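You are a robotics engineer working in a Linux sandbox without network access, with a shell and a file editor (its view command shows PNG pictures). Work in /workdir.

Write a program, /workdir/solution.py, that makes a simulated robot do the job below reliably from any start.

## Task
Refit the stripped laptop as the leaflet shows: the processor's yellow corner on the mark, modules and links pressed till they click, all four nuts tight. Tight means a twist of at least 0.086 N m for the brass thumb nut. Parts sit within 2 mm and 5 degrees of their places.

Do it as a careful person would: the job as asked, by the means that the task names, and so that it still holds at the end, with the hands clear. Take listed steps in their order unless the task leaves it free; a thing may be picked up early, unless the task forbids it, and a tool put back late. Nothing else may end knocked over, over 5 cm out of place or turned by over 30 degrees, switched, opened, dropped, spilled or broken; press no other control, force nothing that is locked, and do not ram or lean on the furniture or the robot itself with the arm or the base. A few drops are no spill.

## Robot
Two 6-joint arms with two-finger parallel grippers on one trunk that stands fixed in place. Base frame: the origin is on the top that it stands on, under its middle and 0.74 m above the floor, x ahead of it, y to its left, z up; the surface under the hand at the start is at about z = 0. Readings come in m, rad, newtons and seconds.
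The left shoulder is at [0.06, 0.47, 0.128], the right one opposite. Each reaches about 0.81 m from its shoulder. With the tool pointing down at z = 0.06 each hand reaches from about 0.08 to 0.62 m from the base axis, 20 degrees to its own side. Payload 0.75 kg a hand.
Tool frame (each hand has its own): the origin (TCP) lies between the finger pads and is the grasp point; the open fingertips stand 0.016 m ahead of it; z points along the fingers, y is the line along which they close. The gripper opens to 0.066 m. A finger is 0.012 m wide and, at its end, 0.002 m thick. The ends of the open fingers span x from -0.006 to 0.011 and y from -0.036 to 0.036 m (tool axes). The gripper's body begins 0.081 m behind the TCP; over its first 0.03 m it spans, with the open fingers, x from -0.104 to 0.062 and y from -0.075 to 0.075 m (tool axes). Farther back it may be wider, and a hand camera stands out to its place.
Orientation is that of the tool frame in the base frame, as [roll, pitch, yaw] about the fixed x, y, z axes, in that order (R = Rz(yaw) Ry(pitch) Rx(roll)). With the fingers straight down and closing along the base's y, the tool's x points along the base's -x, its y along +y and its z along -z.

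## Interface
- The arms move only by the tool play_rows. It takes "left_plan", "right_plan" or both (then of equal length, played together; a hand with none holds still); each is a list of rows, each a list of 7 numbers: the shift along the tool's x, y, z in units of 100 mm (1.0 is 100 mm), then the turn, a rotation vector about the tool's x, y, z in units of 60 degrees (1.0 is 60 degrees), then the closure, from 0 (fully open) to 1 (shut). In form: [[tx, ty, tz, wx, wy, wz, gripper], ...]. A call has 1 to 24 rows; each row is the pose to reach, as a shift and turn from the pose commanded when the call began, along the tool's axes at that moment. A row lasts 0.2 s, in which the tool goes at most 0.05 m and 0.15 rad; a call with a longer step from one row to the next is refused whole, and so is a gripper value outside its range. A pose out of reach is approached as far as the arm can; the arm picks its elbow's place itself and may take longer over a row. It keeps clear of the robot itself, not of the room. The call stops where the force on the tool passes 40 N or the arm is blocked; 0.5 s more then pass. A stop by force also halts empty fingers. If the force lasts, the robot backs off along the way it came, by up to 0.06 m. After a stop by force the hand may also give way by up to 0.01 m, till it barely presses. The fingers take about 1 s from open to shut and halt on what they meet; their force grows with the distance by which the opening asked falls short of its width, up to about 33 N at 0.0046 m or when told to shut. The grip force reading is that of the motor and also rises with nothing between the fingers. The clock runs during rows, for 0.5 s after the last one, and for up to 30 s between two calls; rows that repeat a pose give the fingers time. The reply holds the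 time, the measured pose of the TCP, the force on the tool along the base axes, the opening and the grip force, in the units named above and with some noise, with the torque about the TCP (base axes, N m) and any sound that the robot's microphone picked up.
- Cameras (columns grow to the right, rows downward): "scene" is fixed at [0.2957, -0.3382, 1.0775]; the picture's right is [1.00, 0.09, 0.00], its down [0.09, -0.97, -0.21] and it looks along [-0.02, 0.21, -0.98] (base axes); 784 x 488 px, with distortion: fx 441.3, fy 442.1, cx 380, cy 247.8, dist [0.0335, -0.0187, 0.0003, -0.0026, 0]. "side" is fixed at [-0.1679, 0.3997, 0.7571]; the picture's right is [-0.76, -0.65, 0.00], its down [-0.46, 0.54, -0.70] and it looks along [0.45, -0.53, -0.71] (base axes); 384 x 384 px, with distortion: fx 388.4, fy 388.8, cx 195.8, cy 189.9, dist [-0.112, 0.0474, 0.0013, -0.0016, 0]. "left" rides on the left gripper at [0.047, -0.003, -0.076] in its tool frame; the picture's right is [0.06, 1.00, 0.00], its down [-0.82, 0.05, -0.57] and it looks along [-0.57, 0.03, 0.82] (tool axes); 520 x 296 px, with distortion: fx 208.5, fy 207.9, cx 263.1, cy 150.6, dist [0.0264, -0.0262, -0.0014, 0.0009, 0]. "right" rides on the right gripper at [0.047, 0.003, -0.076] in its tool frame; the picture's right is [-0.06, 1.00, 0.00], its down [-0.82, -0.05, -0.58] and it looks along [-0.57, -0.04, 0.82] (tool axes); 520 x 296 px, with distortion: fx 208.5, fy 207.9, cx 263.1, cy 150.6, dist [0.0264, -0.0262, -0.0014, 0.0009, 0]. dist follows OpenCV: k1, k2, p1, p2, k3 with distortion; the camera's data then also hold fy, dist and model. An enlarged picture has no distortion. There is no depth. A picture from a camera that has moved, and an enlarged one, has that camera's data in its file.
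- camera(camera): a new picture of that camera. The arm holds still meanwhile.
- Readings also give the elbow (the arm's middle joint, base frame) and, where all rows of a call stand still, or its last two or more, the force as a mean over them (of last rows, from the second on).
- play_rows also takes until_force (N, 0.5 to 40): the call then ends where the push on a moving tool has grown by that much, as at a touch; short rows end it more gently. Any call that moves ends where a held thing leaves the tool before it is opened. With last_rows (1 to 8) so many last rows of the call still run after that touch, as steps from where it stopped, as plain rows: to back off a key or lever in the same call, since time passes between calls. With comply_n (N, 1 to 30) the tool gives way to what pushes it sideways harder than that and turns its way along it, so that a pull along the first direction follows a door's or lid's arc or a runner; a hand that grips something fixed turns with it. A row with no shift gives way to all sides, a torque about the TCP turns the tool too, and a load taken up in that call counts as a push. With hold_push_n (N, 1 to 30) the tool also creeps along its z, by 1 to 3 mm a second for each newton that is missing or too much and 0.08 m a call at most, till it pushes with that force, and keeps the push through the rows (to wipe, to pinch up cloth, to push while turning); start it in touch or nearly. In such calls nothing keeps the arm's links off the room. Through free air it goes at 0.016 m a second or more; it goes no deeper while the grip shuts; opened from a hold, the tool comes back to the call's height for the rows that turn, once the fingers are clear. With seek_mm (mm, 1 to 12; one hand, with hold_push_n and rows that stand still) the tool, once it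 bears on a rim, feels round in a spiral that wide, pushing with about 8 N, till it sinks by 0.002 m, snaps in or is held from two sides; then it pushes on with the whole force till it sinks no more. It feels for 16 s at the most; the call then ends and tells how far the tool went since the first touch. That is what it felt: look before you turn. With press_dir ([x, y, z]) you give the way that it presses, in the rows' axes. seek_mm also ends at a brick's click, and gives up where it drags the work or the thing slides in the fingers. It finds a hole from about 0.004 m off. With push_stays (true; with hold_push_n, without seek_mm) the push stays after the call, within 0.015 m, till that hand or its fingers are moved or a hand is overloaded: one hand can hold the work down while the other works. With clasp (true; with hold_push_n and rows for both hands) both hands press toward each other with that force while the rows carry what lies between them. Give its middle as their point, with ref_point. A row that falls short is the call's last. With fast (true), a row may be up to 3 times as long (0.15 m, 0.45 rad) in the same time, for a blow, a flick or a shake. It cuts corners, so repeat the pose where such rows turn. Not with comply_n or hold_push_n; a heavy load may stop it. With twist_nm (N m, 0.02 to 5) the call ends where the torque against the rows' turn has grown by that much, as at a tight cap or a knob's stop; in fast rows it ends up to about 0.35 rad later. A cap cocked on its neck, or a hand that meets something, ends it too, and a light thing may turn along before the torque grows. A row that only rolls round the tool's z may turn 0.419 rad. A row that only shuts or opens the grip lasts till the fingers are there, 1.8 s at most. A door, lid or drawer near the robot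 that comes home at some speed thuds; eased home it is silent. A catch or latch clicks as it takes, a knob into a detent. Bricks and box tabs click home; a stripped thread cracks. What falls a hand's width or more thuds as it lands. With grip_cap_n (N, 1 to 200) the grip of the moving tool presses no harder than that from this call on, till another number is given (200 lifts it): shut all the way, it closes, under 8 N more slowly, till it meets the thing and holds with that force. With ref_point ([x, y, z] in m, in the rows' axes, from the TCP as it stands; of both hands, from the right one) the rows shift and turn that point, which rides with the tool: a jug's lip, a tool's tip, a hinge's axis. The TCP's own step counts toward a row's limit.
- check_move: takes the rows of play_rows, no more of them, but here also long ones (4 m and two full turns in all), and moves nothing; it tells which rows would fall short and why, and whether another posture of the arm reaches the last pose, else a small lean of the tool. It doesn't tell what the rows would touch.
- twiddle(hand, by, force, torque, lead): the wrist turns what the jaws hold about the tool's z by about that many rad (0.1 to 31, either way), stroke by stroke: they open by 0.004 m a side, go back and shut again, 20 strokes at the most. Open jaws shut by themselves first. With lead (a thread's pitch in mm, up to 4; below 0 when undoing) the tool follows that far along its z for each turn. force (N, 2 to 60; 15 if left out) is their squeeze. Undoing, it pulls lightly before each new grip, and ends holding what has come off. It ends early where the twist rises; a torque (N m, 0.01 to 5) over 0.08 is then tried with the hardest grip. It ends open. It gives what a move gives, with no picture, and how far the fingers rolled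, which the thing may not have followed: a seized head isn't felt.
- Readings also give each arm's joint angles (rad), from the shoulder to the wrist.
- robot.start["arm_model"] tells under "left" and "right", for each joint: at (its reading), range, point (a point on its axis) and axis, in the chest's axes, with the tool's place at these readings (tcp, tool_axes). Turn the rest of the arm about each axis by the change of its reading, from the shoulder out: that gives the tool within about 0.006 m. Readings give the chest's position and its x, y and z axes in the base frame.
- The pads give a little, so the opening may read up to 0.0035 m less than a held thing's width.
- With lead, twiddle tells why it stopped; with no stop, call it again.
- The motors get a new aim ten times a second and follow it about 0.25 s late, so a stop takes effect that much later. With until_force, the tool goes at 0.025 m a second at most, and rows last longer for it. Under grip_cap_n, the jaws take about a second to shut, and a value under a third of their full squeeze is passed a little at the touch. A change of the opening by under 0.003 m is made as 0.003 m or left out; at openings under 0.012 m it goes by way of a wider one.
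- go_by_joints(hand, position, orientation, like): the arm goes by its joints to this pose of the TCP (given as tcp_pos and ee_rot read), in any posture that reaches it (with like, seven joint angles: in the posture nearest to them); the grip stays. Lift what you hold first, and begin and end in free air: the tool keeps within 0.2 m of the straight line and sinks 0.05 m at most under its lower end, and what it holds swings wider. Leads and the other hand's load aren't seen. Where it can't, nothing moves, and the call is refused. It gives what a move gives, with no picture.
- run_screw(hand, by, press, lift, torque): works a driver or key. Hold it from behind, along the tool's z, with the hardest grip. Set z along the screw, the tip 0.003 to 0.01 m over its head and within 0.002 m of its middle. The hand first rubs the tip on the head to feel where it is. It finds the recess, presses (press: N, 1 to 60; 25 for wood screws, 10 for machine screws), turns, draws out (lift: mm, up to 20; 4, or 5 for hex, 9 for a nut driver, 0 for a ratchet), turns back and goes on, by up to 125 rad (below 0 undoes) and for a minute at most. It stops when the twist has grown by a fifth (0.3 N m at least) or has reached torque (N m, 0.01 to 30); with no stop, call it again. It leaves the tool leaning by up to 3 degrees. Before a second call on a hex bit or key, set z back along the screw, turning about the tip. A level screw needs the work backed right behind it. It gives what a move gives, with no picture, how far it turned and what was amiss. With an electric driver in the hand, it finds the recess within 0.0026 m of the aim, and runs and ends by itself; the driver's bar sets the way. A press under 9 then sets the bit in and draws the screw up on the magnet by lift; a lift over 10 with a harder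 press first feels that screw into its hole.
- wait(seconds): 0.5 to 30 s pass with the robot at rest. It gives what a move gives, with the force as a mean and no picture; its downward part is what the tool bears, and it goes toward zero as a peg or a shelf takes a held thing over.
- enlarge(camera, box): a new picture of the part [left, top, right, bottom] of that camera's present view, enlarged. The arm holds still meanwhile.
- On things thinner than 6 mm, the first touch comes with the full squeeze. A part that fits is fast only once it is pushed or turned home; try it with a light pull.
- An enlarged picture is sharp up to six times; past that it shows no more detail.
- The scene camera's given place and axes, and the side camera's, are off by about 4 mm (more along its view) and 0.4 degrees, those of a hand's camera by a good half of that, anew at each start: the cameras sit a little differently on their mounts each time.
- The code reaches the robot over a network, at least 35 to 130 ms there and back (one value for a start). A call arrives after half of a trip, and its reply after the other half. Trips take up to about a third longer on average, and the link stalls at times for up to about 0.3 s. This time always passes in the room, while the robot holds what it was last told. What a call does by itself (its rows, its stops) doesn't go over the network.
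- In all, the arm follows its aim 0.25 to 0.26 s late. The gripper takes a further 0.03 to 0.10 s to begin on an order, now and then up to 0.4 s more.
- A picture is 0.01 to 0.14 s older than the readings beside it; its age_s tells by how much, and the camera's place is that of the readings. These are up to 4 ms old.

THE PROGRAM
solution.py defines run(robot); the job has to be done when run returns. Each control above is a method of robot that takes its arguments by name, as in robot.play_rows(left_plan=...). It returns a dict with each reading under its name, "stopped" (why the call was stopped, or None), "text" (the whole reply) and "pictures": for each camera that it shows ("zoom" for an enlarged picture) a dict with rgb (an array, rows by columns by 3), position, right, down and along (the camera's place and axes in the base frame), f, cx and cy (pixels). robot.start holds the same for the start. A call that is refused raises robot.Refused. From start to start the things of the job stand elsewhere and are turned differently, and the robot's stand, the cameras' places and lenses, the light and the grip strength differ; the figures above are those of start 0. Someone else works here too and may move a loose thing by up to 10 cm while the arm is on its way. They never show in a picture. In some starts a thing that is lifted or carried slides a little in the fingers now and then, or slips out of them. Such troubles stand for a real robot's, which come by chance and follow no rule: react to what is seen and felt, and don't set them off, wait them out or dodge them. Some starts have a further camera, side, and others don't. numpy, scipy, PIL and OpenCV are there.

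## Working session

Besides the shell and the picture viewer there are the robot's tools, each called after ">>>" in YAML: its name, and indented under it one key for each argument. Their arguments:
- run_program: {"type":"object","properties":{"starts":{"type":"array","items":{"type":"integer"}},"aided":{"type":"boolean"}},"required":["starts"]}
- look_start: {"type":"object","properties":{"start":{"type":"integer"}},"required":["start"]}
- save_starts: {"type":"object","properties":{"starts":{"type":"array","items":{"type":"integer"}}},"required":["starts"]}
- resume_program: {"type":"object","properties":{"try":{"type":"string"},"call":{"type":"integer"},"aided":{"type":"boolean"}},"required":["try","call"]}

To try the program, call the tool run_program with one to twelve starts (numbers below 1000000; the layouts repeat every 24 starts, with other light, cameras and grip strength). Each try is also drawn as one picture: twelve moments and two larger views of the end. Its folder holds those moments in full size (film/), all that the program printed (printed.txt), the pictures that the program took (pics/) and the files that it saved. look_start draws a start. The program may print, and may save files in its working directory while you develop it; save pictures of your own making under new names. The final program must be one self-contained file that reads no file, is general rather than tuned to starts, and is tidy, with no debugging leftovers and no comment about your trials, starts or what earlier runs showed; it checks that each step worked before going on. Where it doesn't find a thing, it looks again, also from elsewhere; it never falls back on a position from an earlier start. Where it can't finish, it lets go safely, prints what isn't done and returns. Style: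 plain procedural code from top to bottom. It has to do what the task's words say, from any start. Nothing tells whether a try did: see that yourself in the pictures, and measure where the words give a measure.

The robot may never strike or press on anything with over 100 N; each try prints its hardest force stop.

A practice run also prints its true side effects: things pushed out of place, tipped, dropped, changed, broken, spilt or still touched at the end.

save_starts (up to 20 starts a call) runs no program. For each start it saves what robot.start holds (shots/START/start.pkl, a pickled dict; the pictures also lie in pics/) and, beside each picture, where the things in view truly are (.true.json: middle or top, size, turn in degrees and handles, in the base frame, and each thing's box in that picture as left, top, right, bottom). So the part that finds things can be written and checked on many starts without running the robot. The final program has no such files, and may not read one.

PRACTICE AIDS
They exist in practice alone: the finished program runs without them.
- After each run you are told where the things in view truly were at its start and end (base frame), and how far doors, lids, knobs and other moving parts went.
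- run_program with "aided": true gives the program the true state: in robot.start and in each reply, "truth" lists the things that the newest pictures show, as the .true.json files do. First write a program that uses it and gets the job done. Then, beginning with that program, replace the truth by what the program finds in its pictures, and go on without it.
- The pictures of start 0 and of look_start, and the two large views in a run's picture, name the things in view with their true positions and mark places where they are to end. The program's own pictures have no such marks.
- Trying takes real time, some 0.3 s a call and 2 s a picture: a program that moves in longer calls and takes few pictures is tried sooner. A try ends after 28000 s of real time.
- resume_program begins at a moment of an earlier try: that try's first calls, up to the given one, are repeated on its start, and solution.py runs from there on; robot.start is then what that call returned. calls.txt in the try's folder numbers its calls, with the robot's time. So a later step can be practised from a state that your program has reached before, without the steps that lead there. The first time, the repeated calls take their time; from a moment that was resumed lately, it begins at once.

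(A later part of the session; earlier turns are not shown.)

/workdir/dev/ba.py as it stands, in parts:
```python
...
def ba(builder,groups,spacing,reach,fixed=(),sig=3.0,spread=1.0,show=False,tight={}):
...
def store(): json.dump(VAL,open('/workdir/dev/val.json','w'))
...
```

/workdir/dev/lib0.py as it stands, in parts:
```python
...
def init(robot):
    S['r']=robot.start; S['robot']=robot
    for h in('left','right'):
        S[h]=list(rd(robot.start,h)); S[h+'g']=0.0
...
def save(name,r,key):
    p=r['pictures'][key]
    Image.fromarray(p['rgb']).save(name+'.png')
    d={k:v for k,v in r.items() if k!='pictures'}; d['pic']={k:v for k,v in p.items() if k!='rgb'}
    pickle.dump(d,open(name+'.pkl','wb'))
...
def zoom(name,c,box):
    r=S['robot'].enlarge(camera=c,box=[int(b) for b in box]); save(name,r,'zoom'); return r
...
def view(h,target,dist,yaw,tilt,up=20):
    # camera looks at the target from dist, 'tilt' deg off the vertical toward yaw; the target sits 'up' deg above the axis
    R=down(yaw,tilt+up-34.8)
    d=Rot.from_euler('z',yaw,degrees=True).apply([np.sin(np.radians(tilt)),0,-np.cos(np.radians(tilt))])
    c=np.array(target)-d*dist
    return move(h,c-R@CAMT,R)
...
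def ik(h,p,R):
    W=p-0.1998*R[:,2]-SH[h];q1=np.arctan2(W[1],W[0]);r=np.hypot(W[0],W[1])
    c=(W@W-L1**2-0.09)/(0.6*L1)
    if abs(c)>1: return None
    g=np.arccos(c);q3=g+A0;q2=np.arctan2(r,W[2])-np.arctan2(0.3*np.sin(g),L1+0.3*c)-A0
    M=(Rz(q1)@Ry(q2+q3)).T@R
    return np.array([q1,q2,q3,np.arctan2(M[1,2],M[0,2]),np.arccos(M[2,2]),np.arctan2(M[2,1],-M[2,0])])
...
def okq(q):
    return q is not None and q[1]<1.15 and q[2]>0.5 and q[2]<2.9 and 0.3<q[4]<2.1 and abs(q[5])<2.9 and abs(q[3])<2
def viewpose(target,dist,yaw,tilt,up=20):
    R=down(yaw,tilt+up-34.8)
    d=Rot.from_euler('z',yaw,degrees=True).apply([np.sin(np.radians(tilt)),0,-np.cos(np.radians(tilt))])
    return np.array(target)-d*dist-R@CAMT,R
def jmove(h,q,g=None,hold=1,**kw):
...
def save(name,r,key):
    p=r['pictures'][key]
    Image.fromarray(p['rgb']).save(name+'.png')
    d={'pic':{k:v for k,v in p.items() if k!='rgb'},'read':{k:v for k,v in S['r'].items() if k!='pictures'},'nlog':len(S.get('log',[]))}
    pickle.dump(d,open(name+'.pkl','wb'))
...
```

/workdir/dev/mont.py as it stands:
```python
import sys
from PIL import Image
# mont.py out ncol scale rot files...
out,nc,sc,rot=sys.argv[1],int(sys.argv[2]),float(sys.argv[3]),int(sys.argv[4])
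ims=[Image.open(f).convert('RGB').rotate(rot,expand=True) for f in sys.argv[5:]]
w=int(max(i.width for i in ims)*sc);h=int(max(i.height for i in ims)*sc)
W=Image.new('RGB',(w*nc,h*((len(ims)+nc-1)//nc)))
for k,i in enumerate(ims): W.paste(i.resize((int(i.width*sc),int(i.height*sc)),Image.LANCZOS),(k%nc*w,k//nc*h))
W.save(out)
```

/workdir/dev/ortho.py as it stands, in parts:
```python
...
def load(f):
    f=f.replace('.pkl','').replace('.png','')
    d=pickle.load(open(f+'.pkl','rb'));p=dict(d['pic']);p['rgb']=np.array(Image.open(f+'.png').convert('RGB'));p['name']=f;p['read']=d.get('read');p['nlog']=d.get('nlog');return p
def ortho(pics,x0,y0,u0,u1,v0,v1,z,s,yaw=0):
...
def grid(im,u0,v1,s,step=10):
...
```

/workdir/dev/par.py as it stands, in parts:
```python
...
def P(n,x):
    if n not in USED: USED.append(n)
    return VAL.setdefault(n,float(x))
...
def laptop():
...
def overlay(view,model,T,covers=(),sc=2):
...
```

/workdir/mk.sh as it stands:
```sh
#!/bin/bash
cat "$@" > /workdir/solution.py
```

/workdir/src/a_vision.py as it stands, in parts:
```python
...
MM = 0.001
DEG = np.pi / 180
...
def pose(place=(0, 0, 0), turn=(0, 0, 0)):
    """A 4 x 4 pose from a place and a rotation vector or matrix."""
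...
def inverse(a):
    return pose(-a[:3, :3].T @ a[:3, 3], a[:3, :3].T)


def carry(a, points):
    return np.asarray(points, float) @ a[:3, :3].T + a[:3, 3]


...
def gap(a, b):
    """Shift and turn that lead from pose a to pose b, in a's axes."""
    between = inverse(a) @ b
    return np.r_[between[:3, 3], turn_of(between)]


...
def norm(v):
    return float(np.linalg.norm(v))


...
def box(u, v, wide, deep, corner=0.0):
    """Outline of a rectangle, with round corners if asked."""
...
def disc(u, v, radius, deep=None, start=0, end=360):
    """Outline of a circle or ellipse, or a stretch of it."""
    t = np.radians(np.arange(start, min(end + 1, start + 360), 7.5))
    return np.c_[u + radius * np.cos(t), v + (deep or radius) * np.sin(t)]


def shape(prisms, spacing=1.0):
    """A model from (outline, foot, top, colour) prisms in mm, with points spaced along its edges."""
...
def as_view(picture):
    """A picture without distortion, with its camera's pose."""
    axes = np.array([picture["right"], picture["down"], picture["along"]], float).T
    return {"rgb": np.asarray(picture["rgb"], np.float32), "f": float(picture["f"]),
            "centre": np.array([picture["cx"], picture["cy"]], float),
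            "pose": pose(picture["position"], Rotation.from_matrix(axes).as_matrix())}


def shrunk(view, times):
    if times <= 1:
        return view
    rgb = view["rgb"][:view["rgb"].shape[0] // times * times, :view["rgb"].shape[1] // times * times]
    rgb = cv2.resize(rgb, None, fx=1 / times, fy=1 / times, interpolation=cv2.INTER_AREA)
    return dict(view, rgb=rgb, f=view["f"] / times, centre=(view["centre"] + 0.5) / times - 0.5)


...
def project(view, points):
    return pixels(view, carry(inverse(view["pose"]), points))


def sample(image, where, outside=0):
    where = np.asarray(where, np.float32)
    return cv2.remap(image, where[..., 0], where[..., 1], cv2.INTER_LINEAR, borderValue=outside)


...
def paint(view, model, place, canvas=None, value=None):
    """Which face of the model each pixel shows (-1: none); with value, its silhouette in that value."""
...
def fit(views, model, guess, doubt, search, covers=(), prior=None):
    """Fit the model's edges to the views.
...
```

View /tmp/a.png

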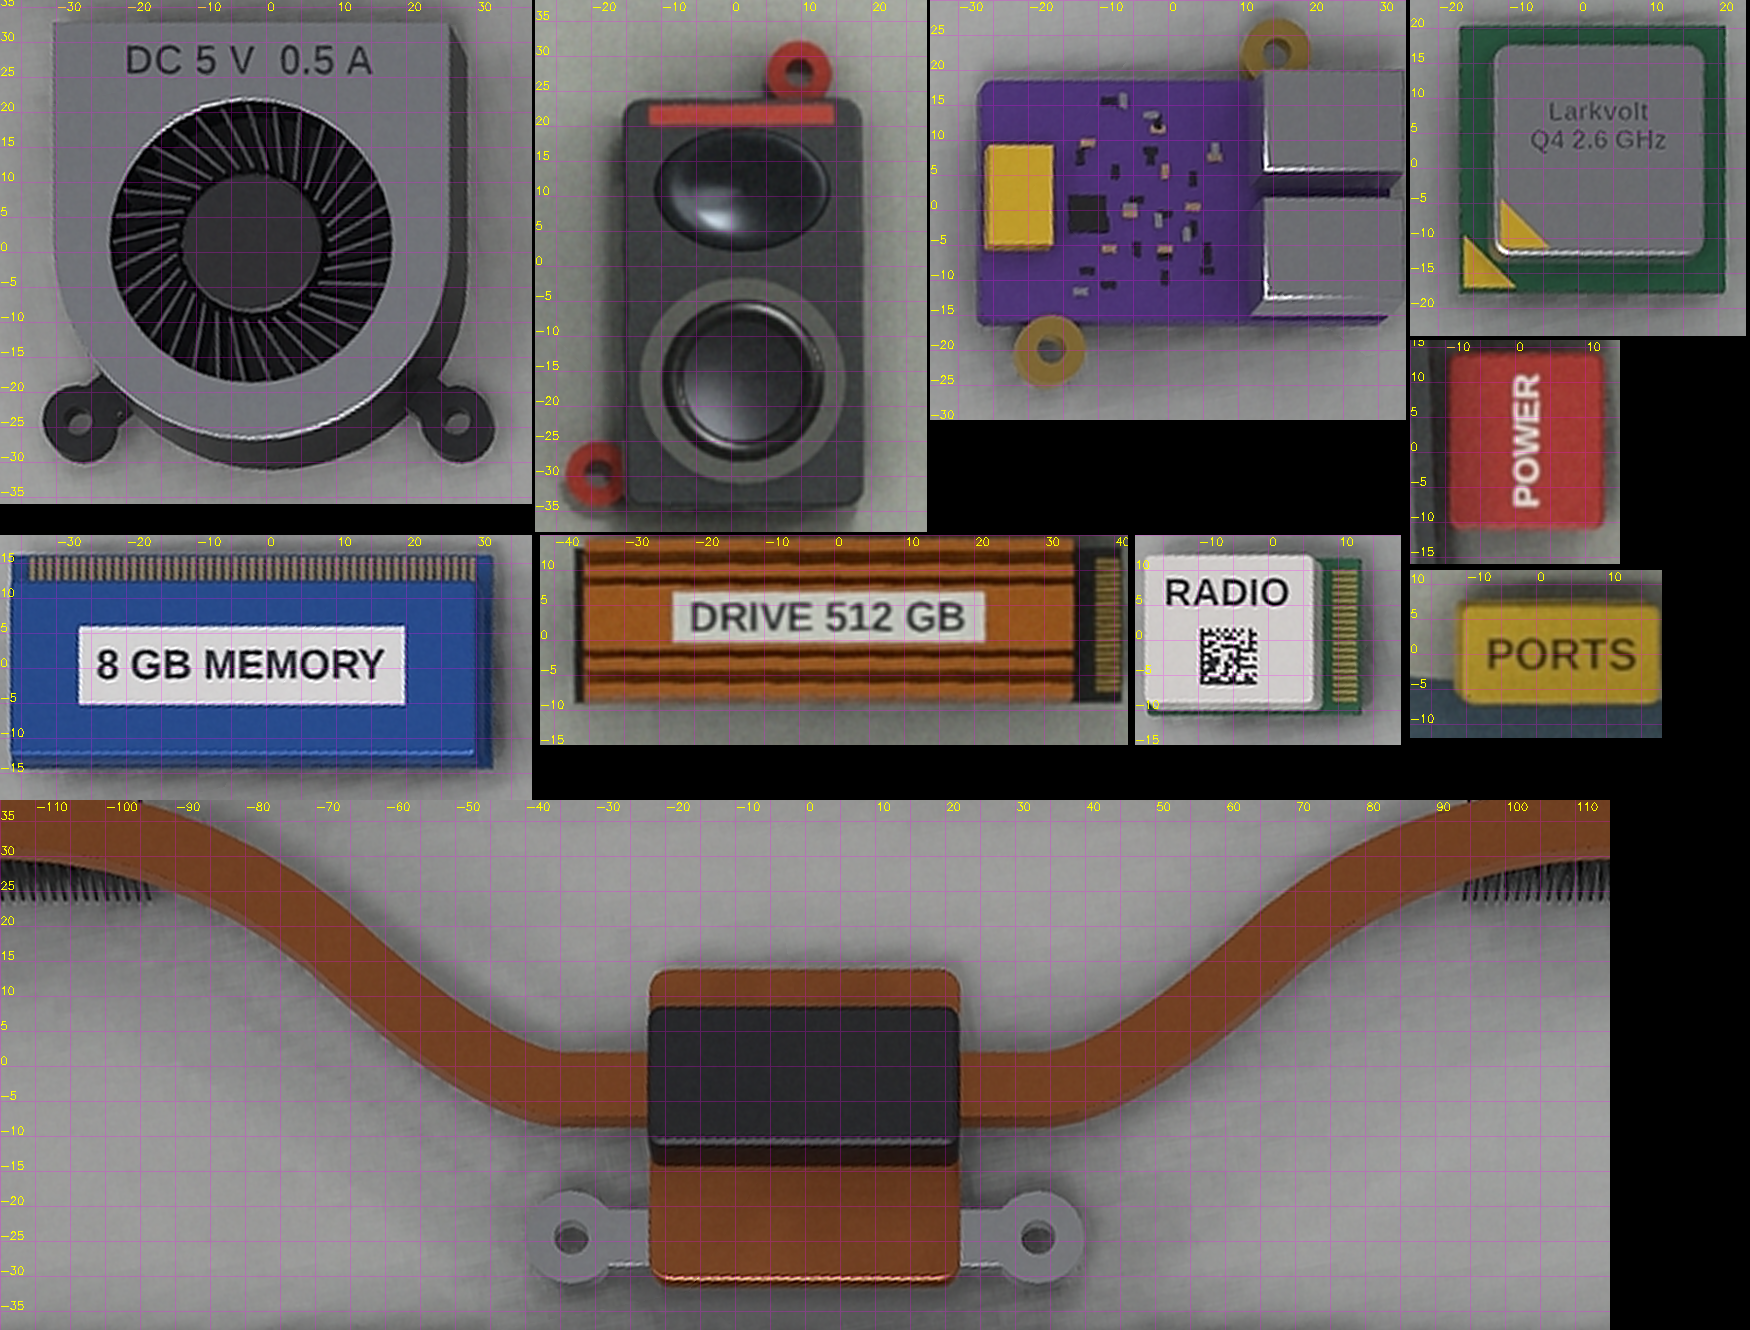

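```bash
cd /workdir/dev
cat >> ../src/a_vision.py <<'E'


def plan_view(view, middle, reach, grain):
    """The view as seen on the level plane through middle, up to reach (x, y) from it, at grain metres a pixel."""
    half = np.ceil(np.asarray(reach) / grain).astype(int)
    eye = view["pose"][:3, 3]
    plan = {"pose": pose(eye, np.diag([1.0, -1.0, -1.0])), "f": (eye[2] - middle[2]) / grain,
            "centre": half + (eye[:2] - middle[:2]) * [1, -1] / grain}
    columns, rows = np.meshgrid(np.arange(-half[0], half[0] + 1), np.arange(-half[1], half[1] + 1))
    plan["ground"] = middle + np.stack([columns, -rows, 0 * rows], axis=-1) * grain
    source = shrunk(view, int(grain * view["f"] / norm(eye - middle)))
    where = project(source, plan["ground"])
    plan["rgb"] = sample(source["rgb"], where)
    plan["shown"] = ((where > 0) & (where < np.array(source["rgb"].shape[1::-1]) - 1)).all(axis=2)
    return plan


def tints(rgb):
    """Two hue channels and a weak brightness channel."""
    red, green, blue = np.moveaxis(np.log(np.asarray(rgb, np.float32) + 15), -1, 0)
    return np.stack([red - green, blue - green, (red + green + blue) * 0.17], axis=-1)


def ridges(rgb):
    """The direction of edges as a doubled angle, with a strength that saturates."""
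    logs = np.log(rgb + 15)
    across, down = cv2.Sobel(logs, -1, 1, 0, scale=1 / 4), cv2.Sobel(logs, -1, 0, 1, scale=1 / 4)
    doubled = np.stack([(across ** 2 - down ** 2).sum(axis=2), 2 * (across * down).sum(axis=2)], axis=-1)
    return doubled / (np.linalg.norm(doubled, axis=2, keepdims=True) + 0.12)


def likely_places(view, model, rest, reach, turns, count=4):
    """Poses near rest, turned about the vertical, at which the view looks like the model; the likeliest first."""
    size = model["high"] - model["low"]
    grain = max(norm(size[:2]) / 45, 0.7 * MM)
    corners = carry(pose(turn=rest[:3, :3]), [model["low"], model["high"]])
    middle = rest[:3, 3] + [0, 0, corners[:, 2].max()]
    half = int(0.5 * (norm(size) + 2 * norm((model["high"] + model["low"])[:2] / 2)) / grain) + 2
    plan = plan_view(view, middle, np.asarray(reach) * np.ones(2) + half * grain, grain)
    if not plan["shown"].any():
        return []
    shown = cv2.erode(plan["shown"].astype(np.uint8), np.ones((3, 3), np.uint8))[..., None]
    edges, tint = ridges(plan["rgb"]) * shown, tints(plan["rgb"])
    tint = np.dstack([tint, (tint ** 2).sum(axis=2)])
    offset = plan["centre"] - np.array(shown.shape[1::-1]) // 2 + half
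    stamp = {"pose": plan["pose"], "f": plan["f"] * 2, "centre": offset * 2 + 0.5, "rgb": np.zeros((4 * half + 2,) * 2)}
    palette = np.vstack([model["colours"], [[135, 140, 150]]]).astype(np.float32)
    best, best_turn = -9.0, 0.0
    for turn in turns:
        faces = paint(stamp, model, pose(rest[:3, 3], Rotation.from_rotvec([0, 0, turn]).as_matrix() @ rest[:3, :3]))
        rgb = cv2.resize(palette[faces], None, fx=0.5, fy=0.5, interpolation=cv2.INTER_AREA)
        body = cv2.resize((faces >= 0).astype(np.float32), None, fx=0.5, fy=0.5, interpolation=cv2.INTER_AREA) ** 4
        body = (body / body.sum())[..., None]
        outline, wanted = ridges(rgb), tints(rgb)
        score = cv2.matchTemplate(edges, outline / np.linalg.norm(outline, axis=2).sum(), cv2.TM_CCORR)
        unlike = cv2.matchTemplate(tint, np.dstack([-2 * wanted * body, body]), cv2.TM_CCORR) + (wanted ** 2 * body).sum()
        score = score - 0.8 * np.sqrt(np.maximum(unlike, 0) + 0.03)
        best, best_turn = np.maximum(score, best), np.where(score > best, turn, best_turn)
    best[shown[half:-half, half:-half, 0] == 0] = -9.0
    places = []
    while len(places) < count and best.max() > -0.3:
        row, column = np.unravel_index(best.argmax(), best.shape)
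        turn = Rotation.from_rotvec([0, 0, best_turn[row, column]]).as_matrix()
        at = np.r_[plan["ground"][row + half, column + half, :2], rest[2, 3]]
        places.append((pose(at, turn @ rest[:3, :3]), float(best.max())))
        cv2.circle(best, (int(column), int(row)), max(3, int(0.4 * size[:2].min() / grain)), -9.0, -1)
    return places
E
python3 - <<'E'
import json
V=json.load(open('/workdir/dev/val.json'))
for k in V:
    if not(k.endswith('_z') or k[0]=='z' or k.endswith('up')): V[k]*=120/121
json.dump(V,open('/workdir/dev/val.json','w'))
E
sed -i 's/s\*121,/s*120,/' par.py
cat >> par.py <<'E'
DARK=(58,60,62);BRASS=(170,130,50,1);ANY=(110,110,110,1);LABEL=(205,205,205);GREEN=(38,90,62)
def ear(u,v,r,rh,z0,z1,c): return [(disc(u,v,r),z0,z1,c),(disc(u,v,rh),z1+.01,z1+.01,ANY)]
def fan():
    r=P('F_r',28);t=P('F_t',31);M=[(np.r_[[(r,t),(-r,t)],disc(0,0,r,None,180,360)],0,12,(125,125,135,1))]
    M+=[(disc(0,0,P('F_ri',20)),12.01,12.01,(25,25,27))]
    for s in(-1,1): M+=ear(s*P('F_eu',27),P('F_ev',-22),P('F_er',5.2),P('F_eh',2),0,P('F_ez',3),(42,42,45))
    return M
def speaker(s=1,c=(190,60,52)):
    M=[(box(0,0,P('S_w',34),P('S_d',58),P('S_c',3)),0,P('S_z',11.5),DARK)];z=P('S_z',0)
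    M+=[(box(0,P('S_bv',26.5),P('S_bw',26.5),P('S_bd',2.8)),z+.02,z+.02,c),(disc(0,P('S_v',-11.3),P('S_r1',14.6)),z+.02,z+.02,(85,87,82)),(disc(0,P('S_v',0),P('S_r2',11.5)),z+.04,z+.04,(35,35,38,1)),(disc(0,P('S_ov',16),P('S_oa',12.5),P('S_ob',8.7)),z+.02,z+.02,(35,35,38,1))]
    for n,u,v in(('a',8,33.5),('b',-21.5,-25)): M+=ear(s*P('S_u'+n,u),P('S_v'+n,v),P('S_er',4.7),P('S_eh',2),0,P('S_ez',3),c)
    return M
def bspeaker(): return speaker(-1,(50,115,180))
def port():
    z=P('O_z',3);M=[(box(0,0,P('O_w',58),P('O_d',34),1.5),0,z,(85,48,135)),(box(P('O_yu',-23.5),0,P('O_yw',9.5),P('O_yd',14)),z,P('O_yz',5.6),YELLOW)]
    for s in(-1,1): M.append((box(P('O_su',19.5),s*P('O_sv',9),P('O_sw',19),P('O_sd',14)),z,P('O_sz',10),(135,135,145,1)))
    for n,u,v in(('a',14,21),('b',-18,-21)): M+=ear(P('O_u'+n,u),P('O_v'+n,v),P('O_er',5),P('O_eh',2),0,P('O_ez',3),BRASS)
    return M
def cpu():
    w=P('C_w',37.5);z=P('C_z',1.5);l=P('C_l',30);t=P('C_t',5)
    a,b=P('C_a',-18),P('C_b',7.5);c,d=P('C_c',-14),P('C_d',7)
    return [(box(0,0,w,w),0,z,GREEN),(box(0,0,l,l,2.5),z,t,(135,135,145,1)),([(a,a),(a+b,a),(a,a+b)],z+.02,z+.02,YELLOW),([(c,c),(c+d,c),(c,c+d)],t+.02,t+.02,YELLOW)]
def memory():
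    z=P('M_z',1.5);t=P('M_t',5);B=(42,80,150)
    return [(box(0,0,P('M_w',68),P('M_d',30)),0,z,B),(box(0,P('M_gv',12.8),P('M_gw',63),P('M_gd',3.4)),z+.02,z+.02,(130,120,110,1)),(box(0,P('M_sv',-2),P('M_sw',66),P('M_sd',24),.5),z,t,B),(box(0,P('M_lv',-2),P('M_lw',46),P('M_ld',11)),t+.02,t+.02,LABEL)]
def drive():
    z=P('D_z',1.5);t=P('D_t',8);O=(160,92,35)
    return [(box(0,0,P('D_w',78),P('D_d',22)),0,z,(38,38,40)),(box(P('D_gu',36.5),0,P('D_gw',3.4),P('D_gd',19)),z+.02,z+.02,(130,105,55,1)),(box(P('D_su',-2.5),0,P('D_sw',70),P('D_sd',22)),z,t,O),(box(P('D_lu',-2.5),0,P('D_lw',44),P('D_ld',7.4)),P('D_lz',8.05),P('D_lz',0),LABEL)]
def radio():
    z=P('R_z',1.5);t=P('R_t',5)
    return [(box(0,0,P('R_w',30),P('R_d',22)),0,z,GREEN),(box(P('R_gu',12.8),0,P('R_gw',3.4),P('R_gd',19)),z+.02,z+.02,(130,120,70,1)),(box(P('R_su',-2.5),0,P('R_sw',24),P('R_sd',21),1.2),z,t,LABEL),(box(P('R_qu',-2.5),P('R_qv',-3.7),P('R_q',8),P('R_q',8)),t+.02,t+.02,(100,100,100))]
def sink():
    CU=(135,72,38);z=P('H_z',3);v=P('H_bv',5);M=[(box(0,0,P('H_w',44),P('H_w',44),3),0,z,CU),(box(0,v,P('H_bw',44),P('H_bd',19),2),z,P('H_bz',14),(40,41,44))]
    a,b,top,w=P('H_a',33),P('H_b',105),P('H_pv',42),P('H_pw',8.4)
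    u=np.r_[22,np.linspace(a,b,13),P('H_e',146)];t=np.clip((u-a)/(b-a),0,1);c=v+(top-v)*t*t*(3-2*t);sl=(top-v)*6*t*(1-t)/(b-a);n=np.c_[-sl,1+0*sl]/np.hypot(sl,1)[:,None]*w/2;C=np.c_[u,c]
    o=np.r_[C-n,(C+n)[::-1]]
    for s in(-1,1):
        M.append((o if s>0 else (o*[-1,1])[::-1],P('H_pz0',3.5),P('H_pz',7),CU))
        M.append((box(s*25,P('H_ev',-16),6,P('H_ad',8)),P('H_ez',2)-1.9,P('H_ez',2)-.01,STEEL))
        M+=ear(s*P('H_eu',33),P('H_ev',-16),P('H_er',6.4),P('H_eh',2.4),P('H_ez',2)-1.9,P('H_ez',2),STEEL)
    return M
def battery():
    t=P('B_t',13);M=[(box(0,0,P('B_w',188),P('B_d',54),P('B_c',2)),0,t,(52,52,55)),(box(0,0,P('B_lw',158),P('B_ld',44)),t+.02,t+.02,(175,175,172)),(box(0,P('B_rv',31.5),P('B_rw',22),P('B_rd',9)),0,P('B_rz',5.6),RED)]
    for s in(-1,1):
        M+=ear(s*P('B_eu',101),0,P('B_er',6.5),P('B_eh',2.5),P('B_ez',12)-2.4,P('B_ez',12),(52,52,55))
    return M
def letter_o(u,v,r,w,z,ink,c): return [(disc(u,v,r),z+.02,z+.02,ink),(disc(u,v,r-w),z+.04,z+.04,c)]
def rlink(): return [(box(0,0,P('L_w',22),P('L_d',25),P('L_c',1.5)),0,8,RED)]+letter_o(0,P('L_o',-4.4),P('L_or',1.85),P('L_ow',.7),8,(225,215,215),RED)
def ylink(): return [(box(0,0,P('Y_w',28),P('Y_d',14),P('Y_c',1.5)),0,8,YELLOW)]+letter_o(P('Y_o',-4.4),0,P('Y_or',2.25),P('Y_ow',.85),8,(60,55,35),YELLOW)
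def nut(): return [(disc(0,0,P('N_r',7.4)),0,P('N_z',9),(190,150,50,1)),(disc(0,0,P('N_h',2.3)),P('N_z',9)+.02,P('N_z',9)+.02,(50,45,35))]
PARTS={'blower fan':fan,'blue marked speaker':bspeaker,'red marked speaker':speaker,'processor':cpu,'copper heat sink':sink,'purple port board':port,'flat battery':battery,'memory module':memory,'solid state drive':drive,'radio card':radio,'yellow link':ylink,'red link':rlink,'brass thumb nut':nut}
E
cat > t4.py <<'E'
from ba import *
import time
TT=pickle.load(open('sceneT.pkl','rb'));lap=shape(laptop(),2.0);out=[]
for k,(pat,s) in enumerate((('008_start2/sc',2),('008_start8/sc',8),('008_start0/sc',0),('006_start14/sc_',14))):
    V=[as_view(load(f)) for f in sorted(glob.glob(f'/workdir/runs/{pat}*.pkl'))]
    T,sh,_=fit(V,lap,TT[k][0],[.02]*3+[.02]*3,0.003)
    print(s,sh,(gap(TT[k][1],T)*[1e3,1e3,1e3,57.3,57.3,57.3]).round(1))
    C=TT[k][1]@inverse(T)
    for v in V: v['pose']=C@v['pose']
    seen={}
    for f in glob.glob(f'/workdir/shots/{s}/pics/*.true.json'):
        for t in json.load(open(f))['things']: seen[t['name'],tuple(t['centre'])]=t
    for t in seen.values():
        if t['tilt']: continue
        m=shape(PARTS[t['name']](),0.7);c=np.array(t['centre']);mid=(m['low']+m['high'])/2
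        T0=pose(c,[0,0,t['yaw']*DEG])@pose(-mid)
        mar=[np.minimum(project(v,c),np.array(v['rgb'].shape[1::-1])-project(v,c)).min() for v in V]
        if max(mar)<20: continue
        L=likely_places(V[int(np.argmax(mar))],m,T0,0.02,[0],1)
        if not L: print(t['name'],'none');continue
        VV=[v for v,a in zip(V,mar) if a>-100]
        T,sh,_=fit(VV,m,L[0][0],[.005,.005,.0003,.002,.002,.05],0.003)
        print('  ',t['name'],round(L[0][1],2),round(sh,2),((T[:3,3]-T0[:3,3])*1e3).round(1))
        out.append((t['name'],s,VV,T,T0,sh))
pickle.dump(out,open('/tmp/sceneparts.pkl','wb'))
E
time python3 t4.py
```

```text
2 0.8190643017879382 [ 0.6 -0.8  9.1  0.2  0.1  0.4]
   blower fan 0.51 0.72 [-0.5 -1.4 -0.5]
   blower fan 0.47 0.55 [-0.2  1.  -0. ]
   red marked speaker 0.35 0.66 [ 0.9  0.4 -0.3]
   processor 0.48 0.77 [-1.   1.7  0.2]
   copper heat sink -0.03 0.46 [ 2.3  0.  -0. ]
   purple port board 0.24 0.6 [-0.5  2.4 -0.2]
   flat battery 0.11 0.46 [-0.8  1.8  0. ]
   memory module 0.47 0.65 [-1.  -2.1 -0.2]
   solid state drive 0.49 0.61 [-1.4  1.2 -0.1]
   memory module 0.45 0.73 [-0.7 -2.2 -0.1]
   solid state drive 0.41 0.65 [-0.8  1.8 -0.1]
   radio card 0.4 0.8 [-0.5 -2.4 -0.2]
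   yellow link 0.18 0.6 [-1.8  2.1  0. ]
   red link 0.27 0.62 [-0.1  2.5 -0. ]
8 0.8717242440711753 [-5.8 -1.7  6.5  0.1  0.3  0. ]
   blower fan 0.43 0.58 [-4.9  4.9 -0.1]
   blue marked speaker 0.34 0.61 [-4.   3.8 -0.2]
   red marked speaker 0.33 0.51 [-4.   8.9 -0. ]
   processor 0.17 0.65 [-5.6 10.1 -0.1]
   copper heat sink -0.14 0.26 [ 3.  -1.6 -0.1]
   purple port board 0.06 0.55 [-5.1 11.9 -0.1]
   flat battery 0.08 0.47 [-6.8  8.9 -0.4]
   memory module 0.06 0.66 [-6.6  4.3  0.1]
   solid state drive 0.32 0.84 [-6.7 10.8 -0.1]
   memory module 0.37 0.54 [-5.   3.6 -0.6]
   solid state drive 0.32 0.82 [-6.7 12.1 -0.1]
   radio card 0.31 0.79 [-4.8  3.5 -0.5]
   yellow link 0.2 0.65 [-6.3 12.1 -0.2]
   red link -0.13 0.47 [-4.8 12.1 -0.1]
0 0.7379255598061772 [ 0.4 -2.1  5.6 -0.   0.3  0.4]
   blower fan 0.48 0.56 [ 1.5 -2.5 -0.4]
   blower fan 0.47 0.67 [ 1.6  0.2 -0.6]
   red marked speaker 0.33 0.67 [ 1.4 -0.8 -0.3]
   processor 0.46 0.89 [ 1.1  0.3 -0.3]
   copper heat sink -0.2 0.4 [1.6 0.2 0.1]
   purple port board 0.04 0.7 [ 1.4  1.4 -0.2]
   memory module 0.4 0.87 [ 0.9 -3.8  0.2]
   solid state drive 0.44 0.74 [ 0.7 -0.1  0. ]
   memory module 0.3 0.88 [ 1.3 -4.1  0.3]
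   solid state drive 0.43 0.68 [0.8 0.4 0.1]
   radio card 0.4 0.83 [ 1.6 -3.9 -0.2]
   yellow link 0.28 0.73 [ 1.6  0.6 -0.1]
   red link 0.24 0.89 [ 1.3 -0.3 -0.2]
14 0.8593192745032086 [-11.5  -3.1   6.2  -0.1   0.5   0.2]
   blower fan 0.46 0.57 [ 0.1 -0.1 -0.1]
   blue marked speaker 0.36 0.72 [ 0.2 -0.9 -0.2]
   blower fan 0.51 0.75 [-0.3  1.8 -0.2]
   red marked speaker 0.2 0.74 [ 0.1  1.3 -0.3]
   processor 0.49 0.84 [-0.8  2.6  0.1]
   copper heat sink 0.25 0.37 [ 2.3 -0.2 -0. ]
   purple port board 0.24 0.66 [-0.4  3.5 -0.1]
   flat battery -0.24 0.39 [-0.6  1.1 -0. ]
   memory module 0.44 0.75 [-0.8 -1.1 -0. ]
   solid state drive 0.48 0.62 [-1.2  3.1  0. ]
   memory module 0.45 0.78 [-0.4 -1.1 -0.1]
   solid state drive 0.5 0.73 [-1.2  2.8 -0.1]
   radio card 0.33 0.78 [-0.4 -1.2  0. ]
   yellow link 0.3 0.75 [-1.5  2.8 -0.1]
   red link 0.23 0.59 [-0.   3.4 -0. ]
   brass thumb nut 0.37 0.83 [ 1.  -0.4  0. ]
real	0m23.703s
user	0m17.483s
sys	0m6.264s
```

```bash
cd /workdir/dev; python3 - <<'E'
import json,pickle,sys
sys.path.insert(0,'../src')
from a_vision import *
V=json.load(open('val.json'))
for k in V:
    if (k.endswith('_z') or k[0]=='z'): V[k]+=5
json.dump(V,open('val.json','w'))
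TT=pickle.load(open('sceneT.pkl','rb'))
for T,T0 in TT: T0[0,3]=0.305; T[0,3]+=0
pickle.dump(TT,open('sceneT.pkl','wb'))
E
sed -i 's/zf=11.0/zf=16.0/' par.py; python3 t4.py | awk '/^[0-9]/||/proc|radio|port|sink|batt/'
cat > t5.py <<'E'
from ba import *
SP=pickle.load(open('/tmp/sceneparts.pkl','rb'))
truth=json.load(open('/workdir/shots/14/pics/000_scene.true.json'))['things']
W={'fan':2,'spk':3,'cpu':4,'port':6,'ssd':9,'yl':13,'rl':14,'bat':7,'mem':10,'rad':12,'nut':15}
import re
ims=[]
for name,b in PARTS.items():
    if 'blue' in name: continue
    G=[dict(views=VV,T=T,prior=T0,doubt=[.005,.005,.0005,.002,.002,.05]) for n,s,VV,T,T0,sh in SP if n==name]
    m=shape(b(),0.7);mid=(m['low']+m['high'])/2
    for key,i in W.items():
        t=truth[i]
        if t['name']!=name: continue
        for f in sorted(glob.glob(f'/workdir/runs/007_start14/{key}*[0-9].pkl')):
            v=as_view(load(f));T0=pose(t['centre'],[0,0,t['yaw']*DEG])@pose(-mid)
            L=likely_places(v,m,T0,0.03,np.radians([-6,-3,0,3,6]),1)
            if not L: continue
            d=[.01,.01,.01,.06,.06,.06]
            T,sh,_=fit([v],m,L[0][0],d,0.004)
            if sh>0.4: G.append(dict(views=[v],T=T,prior=L[0][0],doubt=d))
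    print(name,len(G))
    for r in(9,7,5,4,3): ba(b,G,0.7,r,show=r==3,sig=1.0)
    m=shape(b(),0.5);g=G[-1];ims.append(cv2.resize(overlay(g['views'][-1],m,g['T'],sc=1),(520,296)))
    pickle.dump(G,open(f'/tmp/G_{b.__name__}.pkl','wb'))
store()
Image.fromarray(np.vstack([np.hstack(ims[k:k+3]) for k in range(0,12,3)])).save('/tmp/a.png')
E
python3 t5.py | grep -v "^rms"
```

```text
2 0.8192583084055853 [0.6 0.7 4.1 0.2 0.1 0.4]
   processor 0.49 0.73 [-0.4  0.4  0.1]
   copper heat sink -0.05 0.46 [3.  0.1 0.1]
   purple port board 0.24 0.65 [-0.4  1.2 -0.1]
   flat battery 0.14 0.48 [-0.1 -0.4  0. ]
   radio card 0.41 0.86 [-0.6 -0.8 -0.1]
8 0.8716649204805238 [-5.9 -0.2  1.5  0.1  0.3  0. ]
   processor 0.2 0.63 [-0.9  1.2 -0.2]
   copper heat sink -0.14 0.27 [ 8.4 -8.   0. ]
   purple port board 0.06 0.59 [-1.2  2.5 -0. ]
   flat battery 0.09 0.51 [-1.2 -3.5 -0.5]
   radio card 0.35 0.85 [-1.6  0.5 -0.2]
0 0.737629821113619 [ 0.4 -0.6  0.6 -0.   0.3  0.4]
   processor 0.46 0.88 [-0.  -0.2  0.3]
   copper heat sink -0.19 0.37 [0.8 1.2 0.2]
   purple port board 0.07 0.71 [-0.   0.8  0. ]
   radio card 0.41 0.87 [ 0.1 -1.5 -0.1]
14 0.8590911406320014 [-11.5  -1.6   1.2  -0.1   0.5   0.2]
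   processor 0.45 0.82 [-0.4  0.4  0.1]
   copper heat sink 0.24 0.4 [ 2.9 -1.   0. ]
   purple port board 0.24 0.68 [-0.4  1.4  0. ]
   flat battery -0.22 0.4 [ 0.   3.8 -0. ]
   radio card 0.36 0.78 [-0.6 -0.4 -0.1]
blower fan 9
F_r=27.98 F_t=31.00 F_ri=19.92 F_eu=26.94 F_ev=-21.93 F_er=5.00 F_eh=1.97 F_ez=3.07
red marked speaker 8
S_w=33.64 S_d=57.39 S_c=2.55 S_z=12.32 S_bv=26.51 S_bw=26.04 S_bd=2.74 S_v=-11.19 S_r1=14.55 S_r2=11.52 S_ov=15.92 S_oa=12.48 S_ob=8.77 S_ua=8.00 S_va=32.90 S_er=4.58 S_eh=2.00 S_ez=3.47 S_ub=-21.04 S_vb=-24.08
processor 6
C_w=37.73 C_z=0.74? C_l=29.93 C_t=3.75? C_a=-18.40 C_b=7.55 C_c=-14.04 C_d=7.26
copper heat sink 4
H_z=2.98? H_bv=4.01 H_w=44.33 H_bw=44.10 H_bd=19.70 H_bz=9.36? H_a=31.90 H_b=99.56 H_pv=42.34 H_pw=9.13 H_e=146.84 H_pz0=3.04? H_pz=6.60? H_ev=-16.07 H_ad=8.14 H_ez=3.12? H_eu=33.22 H_er=6.56 H_eh=2.40
purple port board 8
O_z=2.55 O_w=58.14 O_d=34.07 O_yu=-24.02 O_yw=9.02 O_yd=14.06 O_yz=5.31 O_su=18.96 O_sv=9.01 O_sw=19.75 O_sd=14.42 O_sz=9.78 O_ua=13.00 O_va=21.01 O_er=4.84 O_eh=1.97 O_ez=2.58 O_ub=-19.01 O_vb=-21.00
flat battery 6
B_t=13.12 B_w=186.74? B_d=51.44 B_c=1.29? B_lw=154.50? B_ld=40.05 B_rv=31.77 B_rw=21.92 B_rd=9.98 B_rz=6.07? B_eu=100.32 B_er=6.56 B_eh=2.33 B_ez=12.87
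memory module 12
M_z=-1.04? M_t=2.93? M_w=68.16 M_d=30.15 M_gv=13.06 M_gw=63.13 M_gd=3.39 M_sv=-2.28 M_sw=65.59 M_sd=24.87 M_lv=-1.97 M_lw=46.13 M_ld=11.11
solid state drive 12
D_z=0.03? D_t=6.80? D_w=78.15 D_d=22.10 D_gu=37.00 D_gw=3.29 D_gd=18.80 D_su=-3.03 D_sw=69.25 D_sd=22.10 D_lu=-2.99 D_lw=44.18 D_ld=7.10 D_lz=6.80?
radio card 6
R_z=1.22? R_t=4.88? R_w=29.90 R_d=22.03 R_gu=12.96 R_gw=3.46 R_gd=18.70 R_su=-2.22 R_sw=23.86 R_sd=20.88 R_qu=-2.26 R_qv=-3.94 R_q=7.90
yellow link 5
Y_w=27.63 Y_d=13.66 Y_c=1.36 Y_o=-4.23 Y_or=2.19 Y_ow=0.82
red link 6
L_w=21.75 L_d=24.79 L_c=1.35 L_o=-4.19 L_or=1.78 L_ow=0.83
brass thumb nut 3
N_r=7.58 N_z=8.52? N_h=2.33
```

View /tmp/a.png

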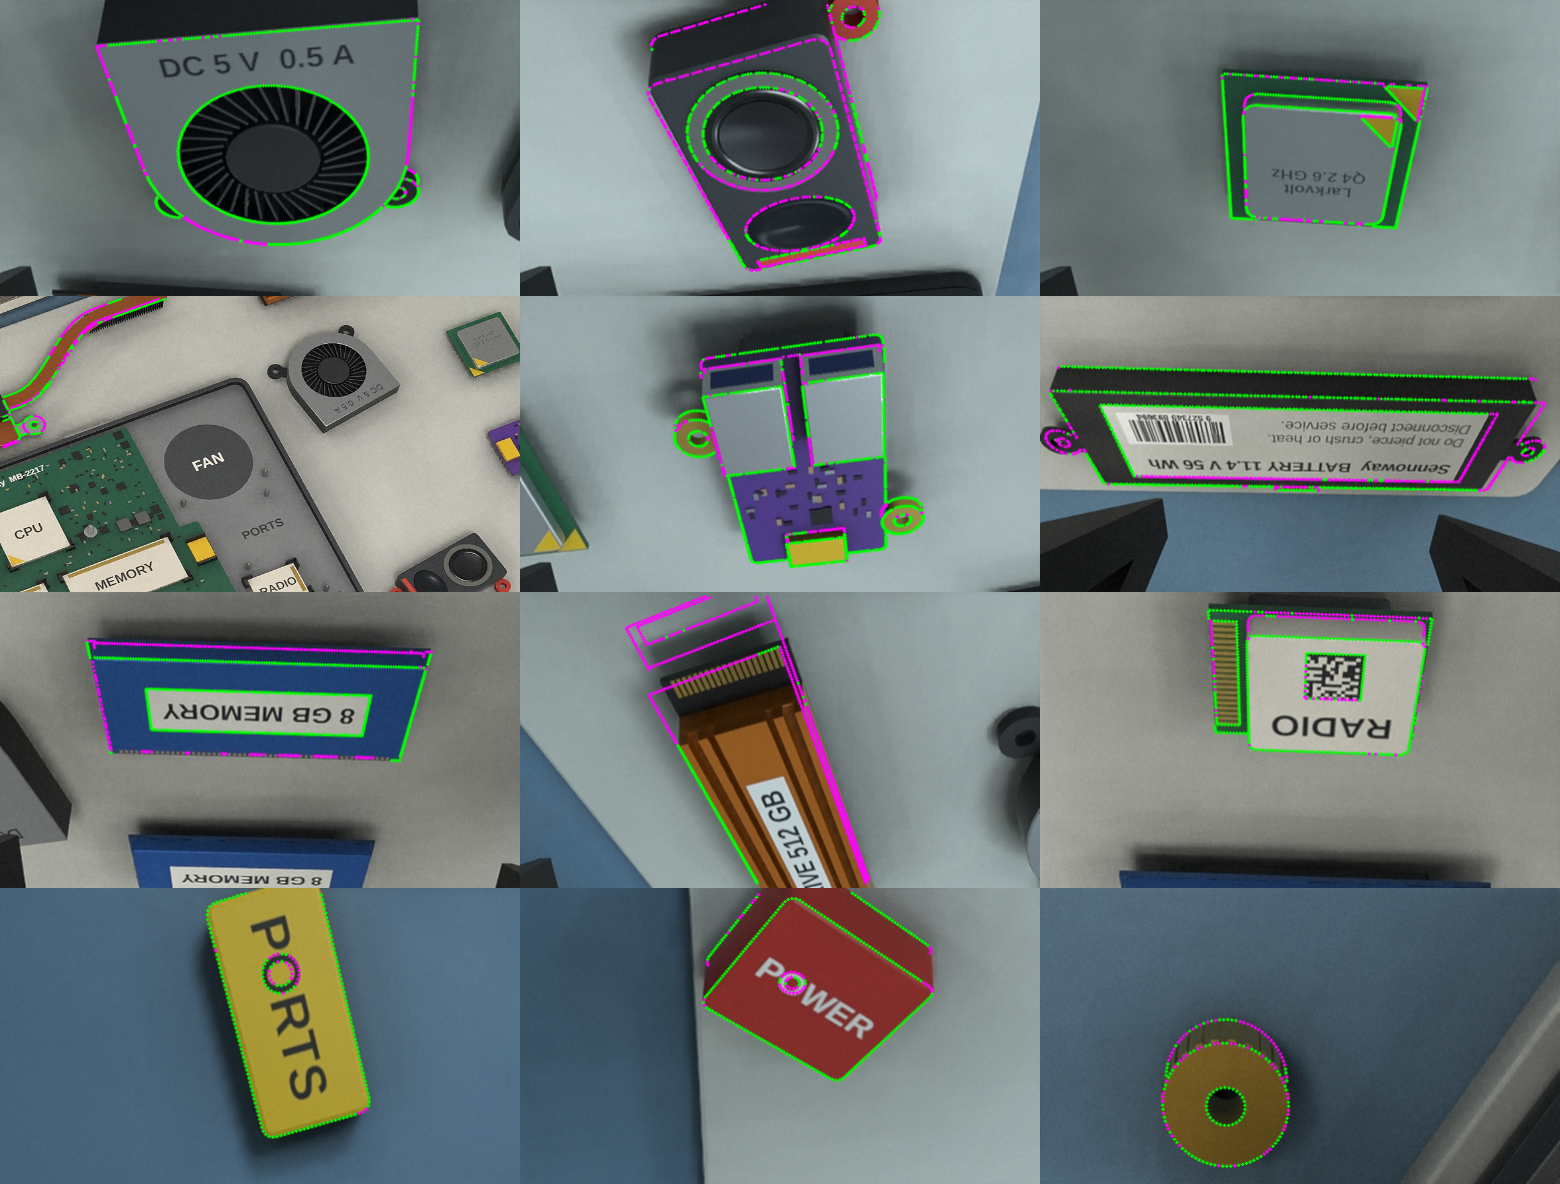

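```bash
cd /workdir
sed -i 's/^    print(h,r\[.time.\],.q.,q.round(2).*$/    if qm is None or abs(qm-q).max()>0.06 or r["stopped"]: print("off",h,r["time"],r["stopped"],[k for k in r if "reach" in k])/' dev/lib0.py
cat > dev/e1.py <<'E'
def run(robot):
    init(robot)
    for h,sg in(('left',-1),('right',1)):
        q=ik(h,np.array([0.4,-0.5*sg,0.3]),down(0,45))
        for g in (0,0.3,0.6,0.9,1.0):
            r=jmove(h,q,g,hold=6);print(g,r[h+'_opening'],r[h+'_finger_force'],end='; ')
            zoom(f'{h}_f{g}',h,[0,0,520,296]);zoom(f'{h}_t{g}',h,[163,60,363,174])
    jmove('left',ik('left',np.array([0.32,0.05,0.2]),down(-90)),0.5)
    for k,(yaw,tilt) in enumerate(((90,75),(45,75),(135,80))):
        p,R=viewpose([0.32,0.05,0.215],0.19,yaw,tilt,15)
        jmove('right',ik('right',p,R),0.0);zoom(f'side{k}','right',[143,20,383,156])
    jmove('right',ik('right',np.array([0.3,-0.2,0.2]),down(90)))
    jmove('left',ik('left',np.array([0.32,0.05,0.2]),down(0)),0.5)
    p,R=viewpose([0.32,0.05,0.215],0.19,90,75,15)
    jmove('right',ik('right',p,R),0.0);zoom(f'side3','right',[143,20,383,156]);zoom(f'side4','right',[0,0,520,296])
    jmove('right',ik('right',np.array([0.3,-0.3,0.25]),down(0)))
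    jmove('left',ik('left',np.array([0.3,0.3,0.25]),down(0)),0)
    k=0
    for h,t,d,yaw,tilt in[('right',[.464,-.041,.017],.15,20,50),('right',[.464,-.041,.017],.15,70,55),('right',[.464,-.041,.017],.2,45,30),('right',[.48,-.13,.017],.16,80,60),('right',[.464,-.041,.017],.24,10,45),('right',[.48,-.13,.017],.16,0,45),
                          ('left',[.474,.259,.015],.2,0,15),('left',[.474,.259,.015],.2,-60,45),('left',[.474,.259,.015],.2,-130,40),('left',[.474,.259,.015],.2,30,45)]:
        q=ik(h,*viewpose(t,d,yaw,tilt,15))
        if okq(q): jmove(h,q);zoom(f'x{k}',h,[163,35,363,149] if d<.2 else [113,0,413,170])
        else: print('skip',k)
        k+=1
        if k==6: jmove('right',ik('right',np.array([0.3,-0.3,0.25]),down(0)))
E
./mk.sh dev/lib0.py dev/e1.py
```

```text
(no output)
```

>>> run_program:
  starts: [14]
  aided: true

```text
start 14: the program ran to its end; ended at 84 s after 67 calls; force stops 0; side effects: none; picture: runs/009_start14/film.png
truly, at the start (base frame, m): blower fan middle [0.352, 0.205, 0.014], turned -77.0 degrees; blue marked speaker middle [0.22, 0.239, 0.014], turned -63.0 degrees; blower fan middle [0.398, -0.259, 0.014], turned 100.0 degrees; red marked speaker middle [0.236, -0.256, 0.014], turned 9.0 degrees; processor middle [0.381, -0.356, 0.017], turned -90.0 degrees; copper heat sink middle [0.464, -0.041, 0.017], turned -90.0 degrees; purple port board middle [0.306, -0.355, 0.02], turned -90.0 degrees; flat battery middle [0.474, 0.259, 0.015], turned -90.0 degrees; memory module middle [0.393, 0.289, 0.018], turned -90.0 degrees; solid state drive middle [0.473, -0.281, 0.019], turned -90.0 degrees; memory module middle [0.331, 0.289, 0.018], turned -90.0 degrees; solid state drive middle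 [0.473, -0.396, 0.019], turned -90.0 degrees; radio card middle [0.269, 0.289, 0.018], turned -90.0 degrees; yellow link middle [0.54, -0.415, 0.004], turned 18.0 degrees; red link middle [0.239, -0.453, 0.012], turned -34.0 degrees; brass thumb nut middle [0.159, 0.063, 0.005], turned -5.0 degrees
truly, at the end (base frame, m): blower fan middle [0.352, 0.205, 0.014], turned -77.0 degrees; blue marked speaker middle [0.22, 0.239, 0.014], turned -63.0 degrees; blower fan middle [0.398, -0.259, 0.014], turned 100.0 degrees; red marked speaker middle [0.236, -0.256, 0.014], turned 9.0 degrees; processor middle [0.381, -0.356, 0.017], turned -90.0 degrees; copper heat sink middle [0.464, -0.041, 0.017], turned -90.0 degrees; purple port board middle [0.306, -0.355, 0.02], turned -90.0 degrees; flat battery middle [0.474, 0.259, 0.015], turned -90.0 degrees; memory module middle [0.393, 0.289, 0.018], turned -90.0 degrees; solid state drive middle [0.473, -0.281, 0.019], turned -90.0 degrees; memory module middle [0.331, 0.289, 0.018], turned -90.0 degrees; solid state drive middle [0.473, -0.396, 0.019], turned -90.0 degrees; radio card middle [0.269, 0.289, 0.018], turned -90.0 degrees; yellow link middle [0.54, -0.415, 0.004], turned 18.0 degrees; red link middle [0.239, -0.453, 0.012], turned -34.0 degrees; brass thumb nut middle [0.159, 0.063, 0.005], turned -5.0 degrees
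0 0.066 0.1; 0.3 0.046 0.0; 0.6 0.026 0.2; 0.9 0.0059 0.1; 1.0 0.0 26.0; 0 0.066 0.0; 0.3 0.046 0.0; 0.6 0.026 0.1; 0.9 0.0059 0.1; 1.0 0.0 26.0; off right 42.0 None []
off right 43.1 None ['right hand out of reach, approached as far as the arm can']
off left 45.3 None ['left hand out of reach, approached as far as the arm can']
off right 46.1 None ['right hand out of reach, approached as far as the arm can']
off right 50.4 None ['right hand out of reach, approached as far as the arm can']
off left 52.7 None []
off right 55.1 None []
off right 57.9 None []
off right 60.3 None []
off right 63.1 None []
off right 66.8 None []
off right 68.5 None []
off right 70.9 None []
off left 72.4 None ['left hand out of reach, approached as far as the arm can']
off left 75.5 None []
off left 77.5 None ['left hand out of reach, approached as far as the arm can']
off left 83.9 None []
```

```bash
cd /workdir; R=runs/009_start14; python3 dev/mont.py /tmp/a.png 3 1 0 $R/{left_f0,left_t0,left_t0.6,left_f0.9,side0,side1,side3,side4,x0,x1,x3,x5}.png
```

```text
(no output)
```

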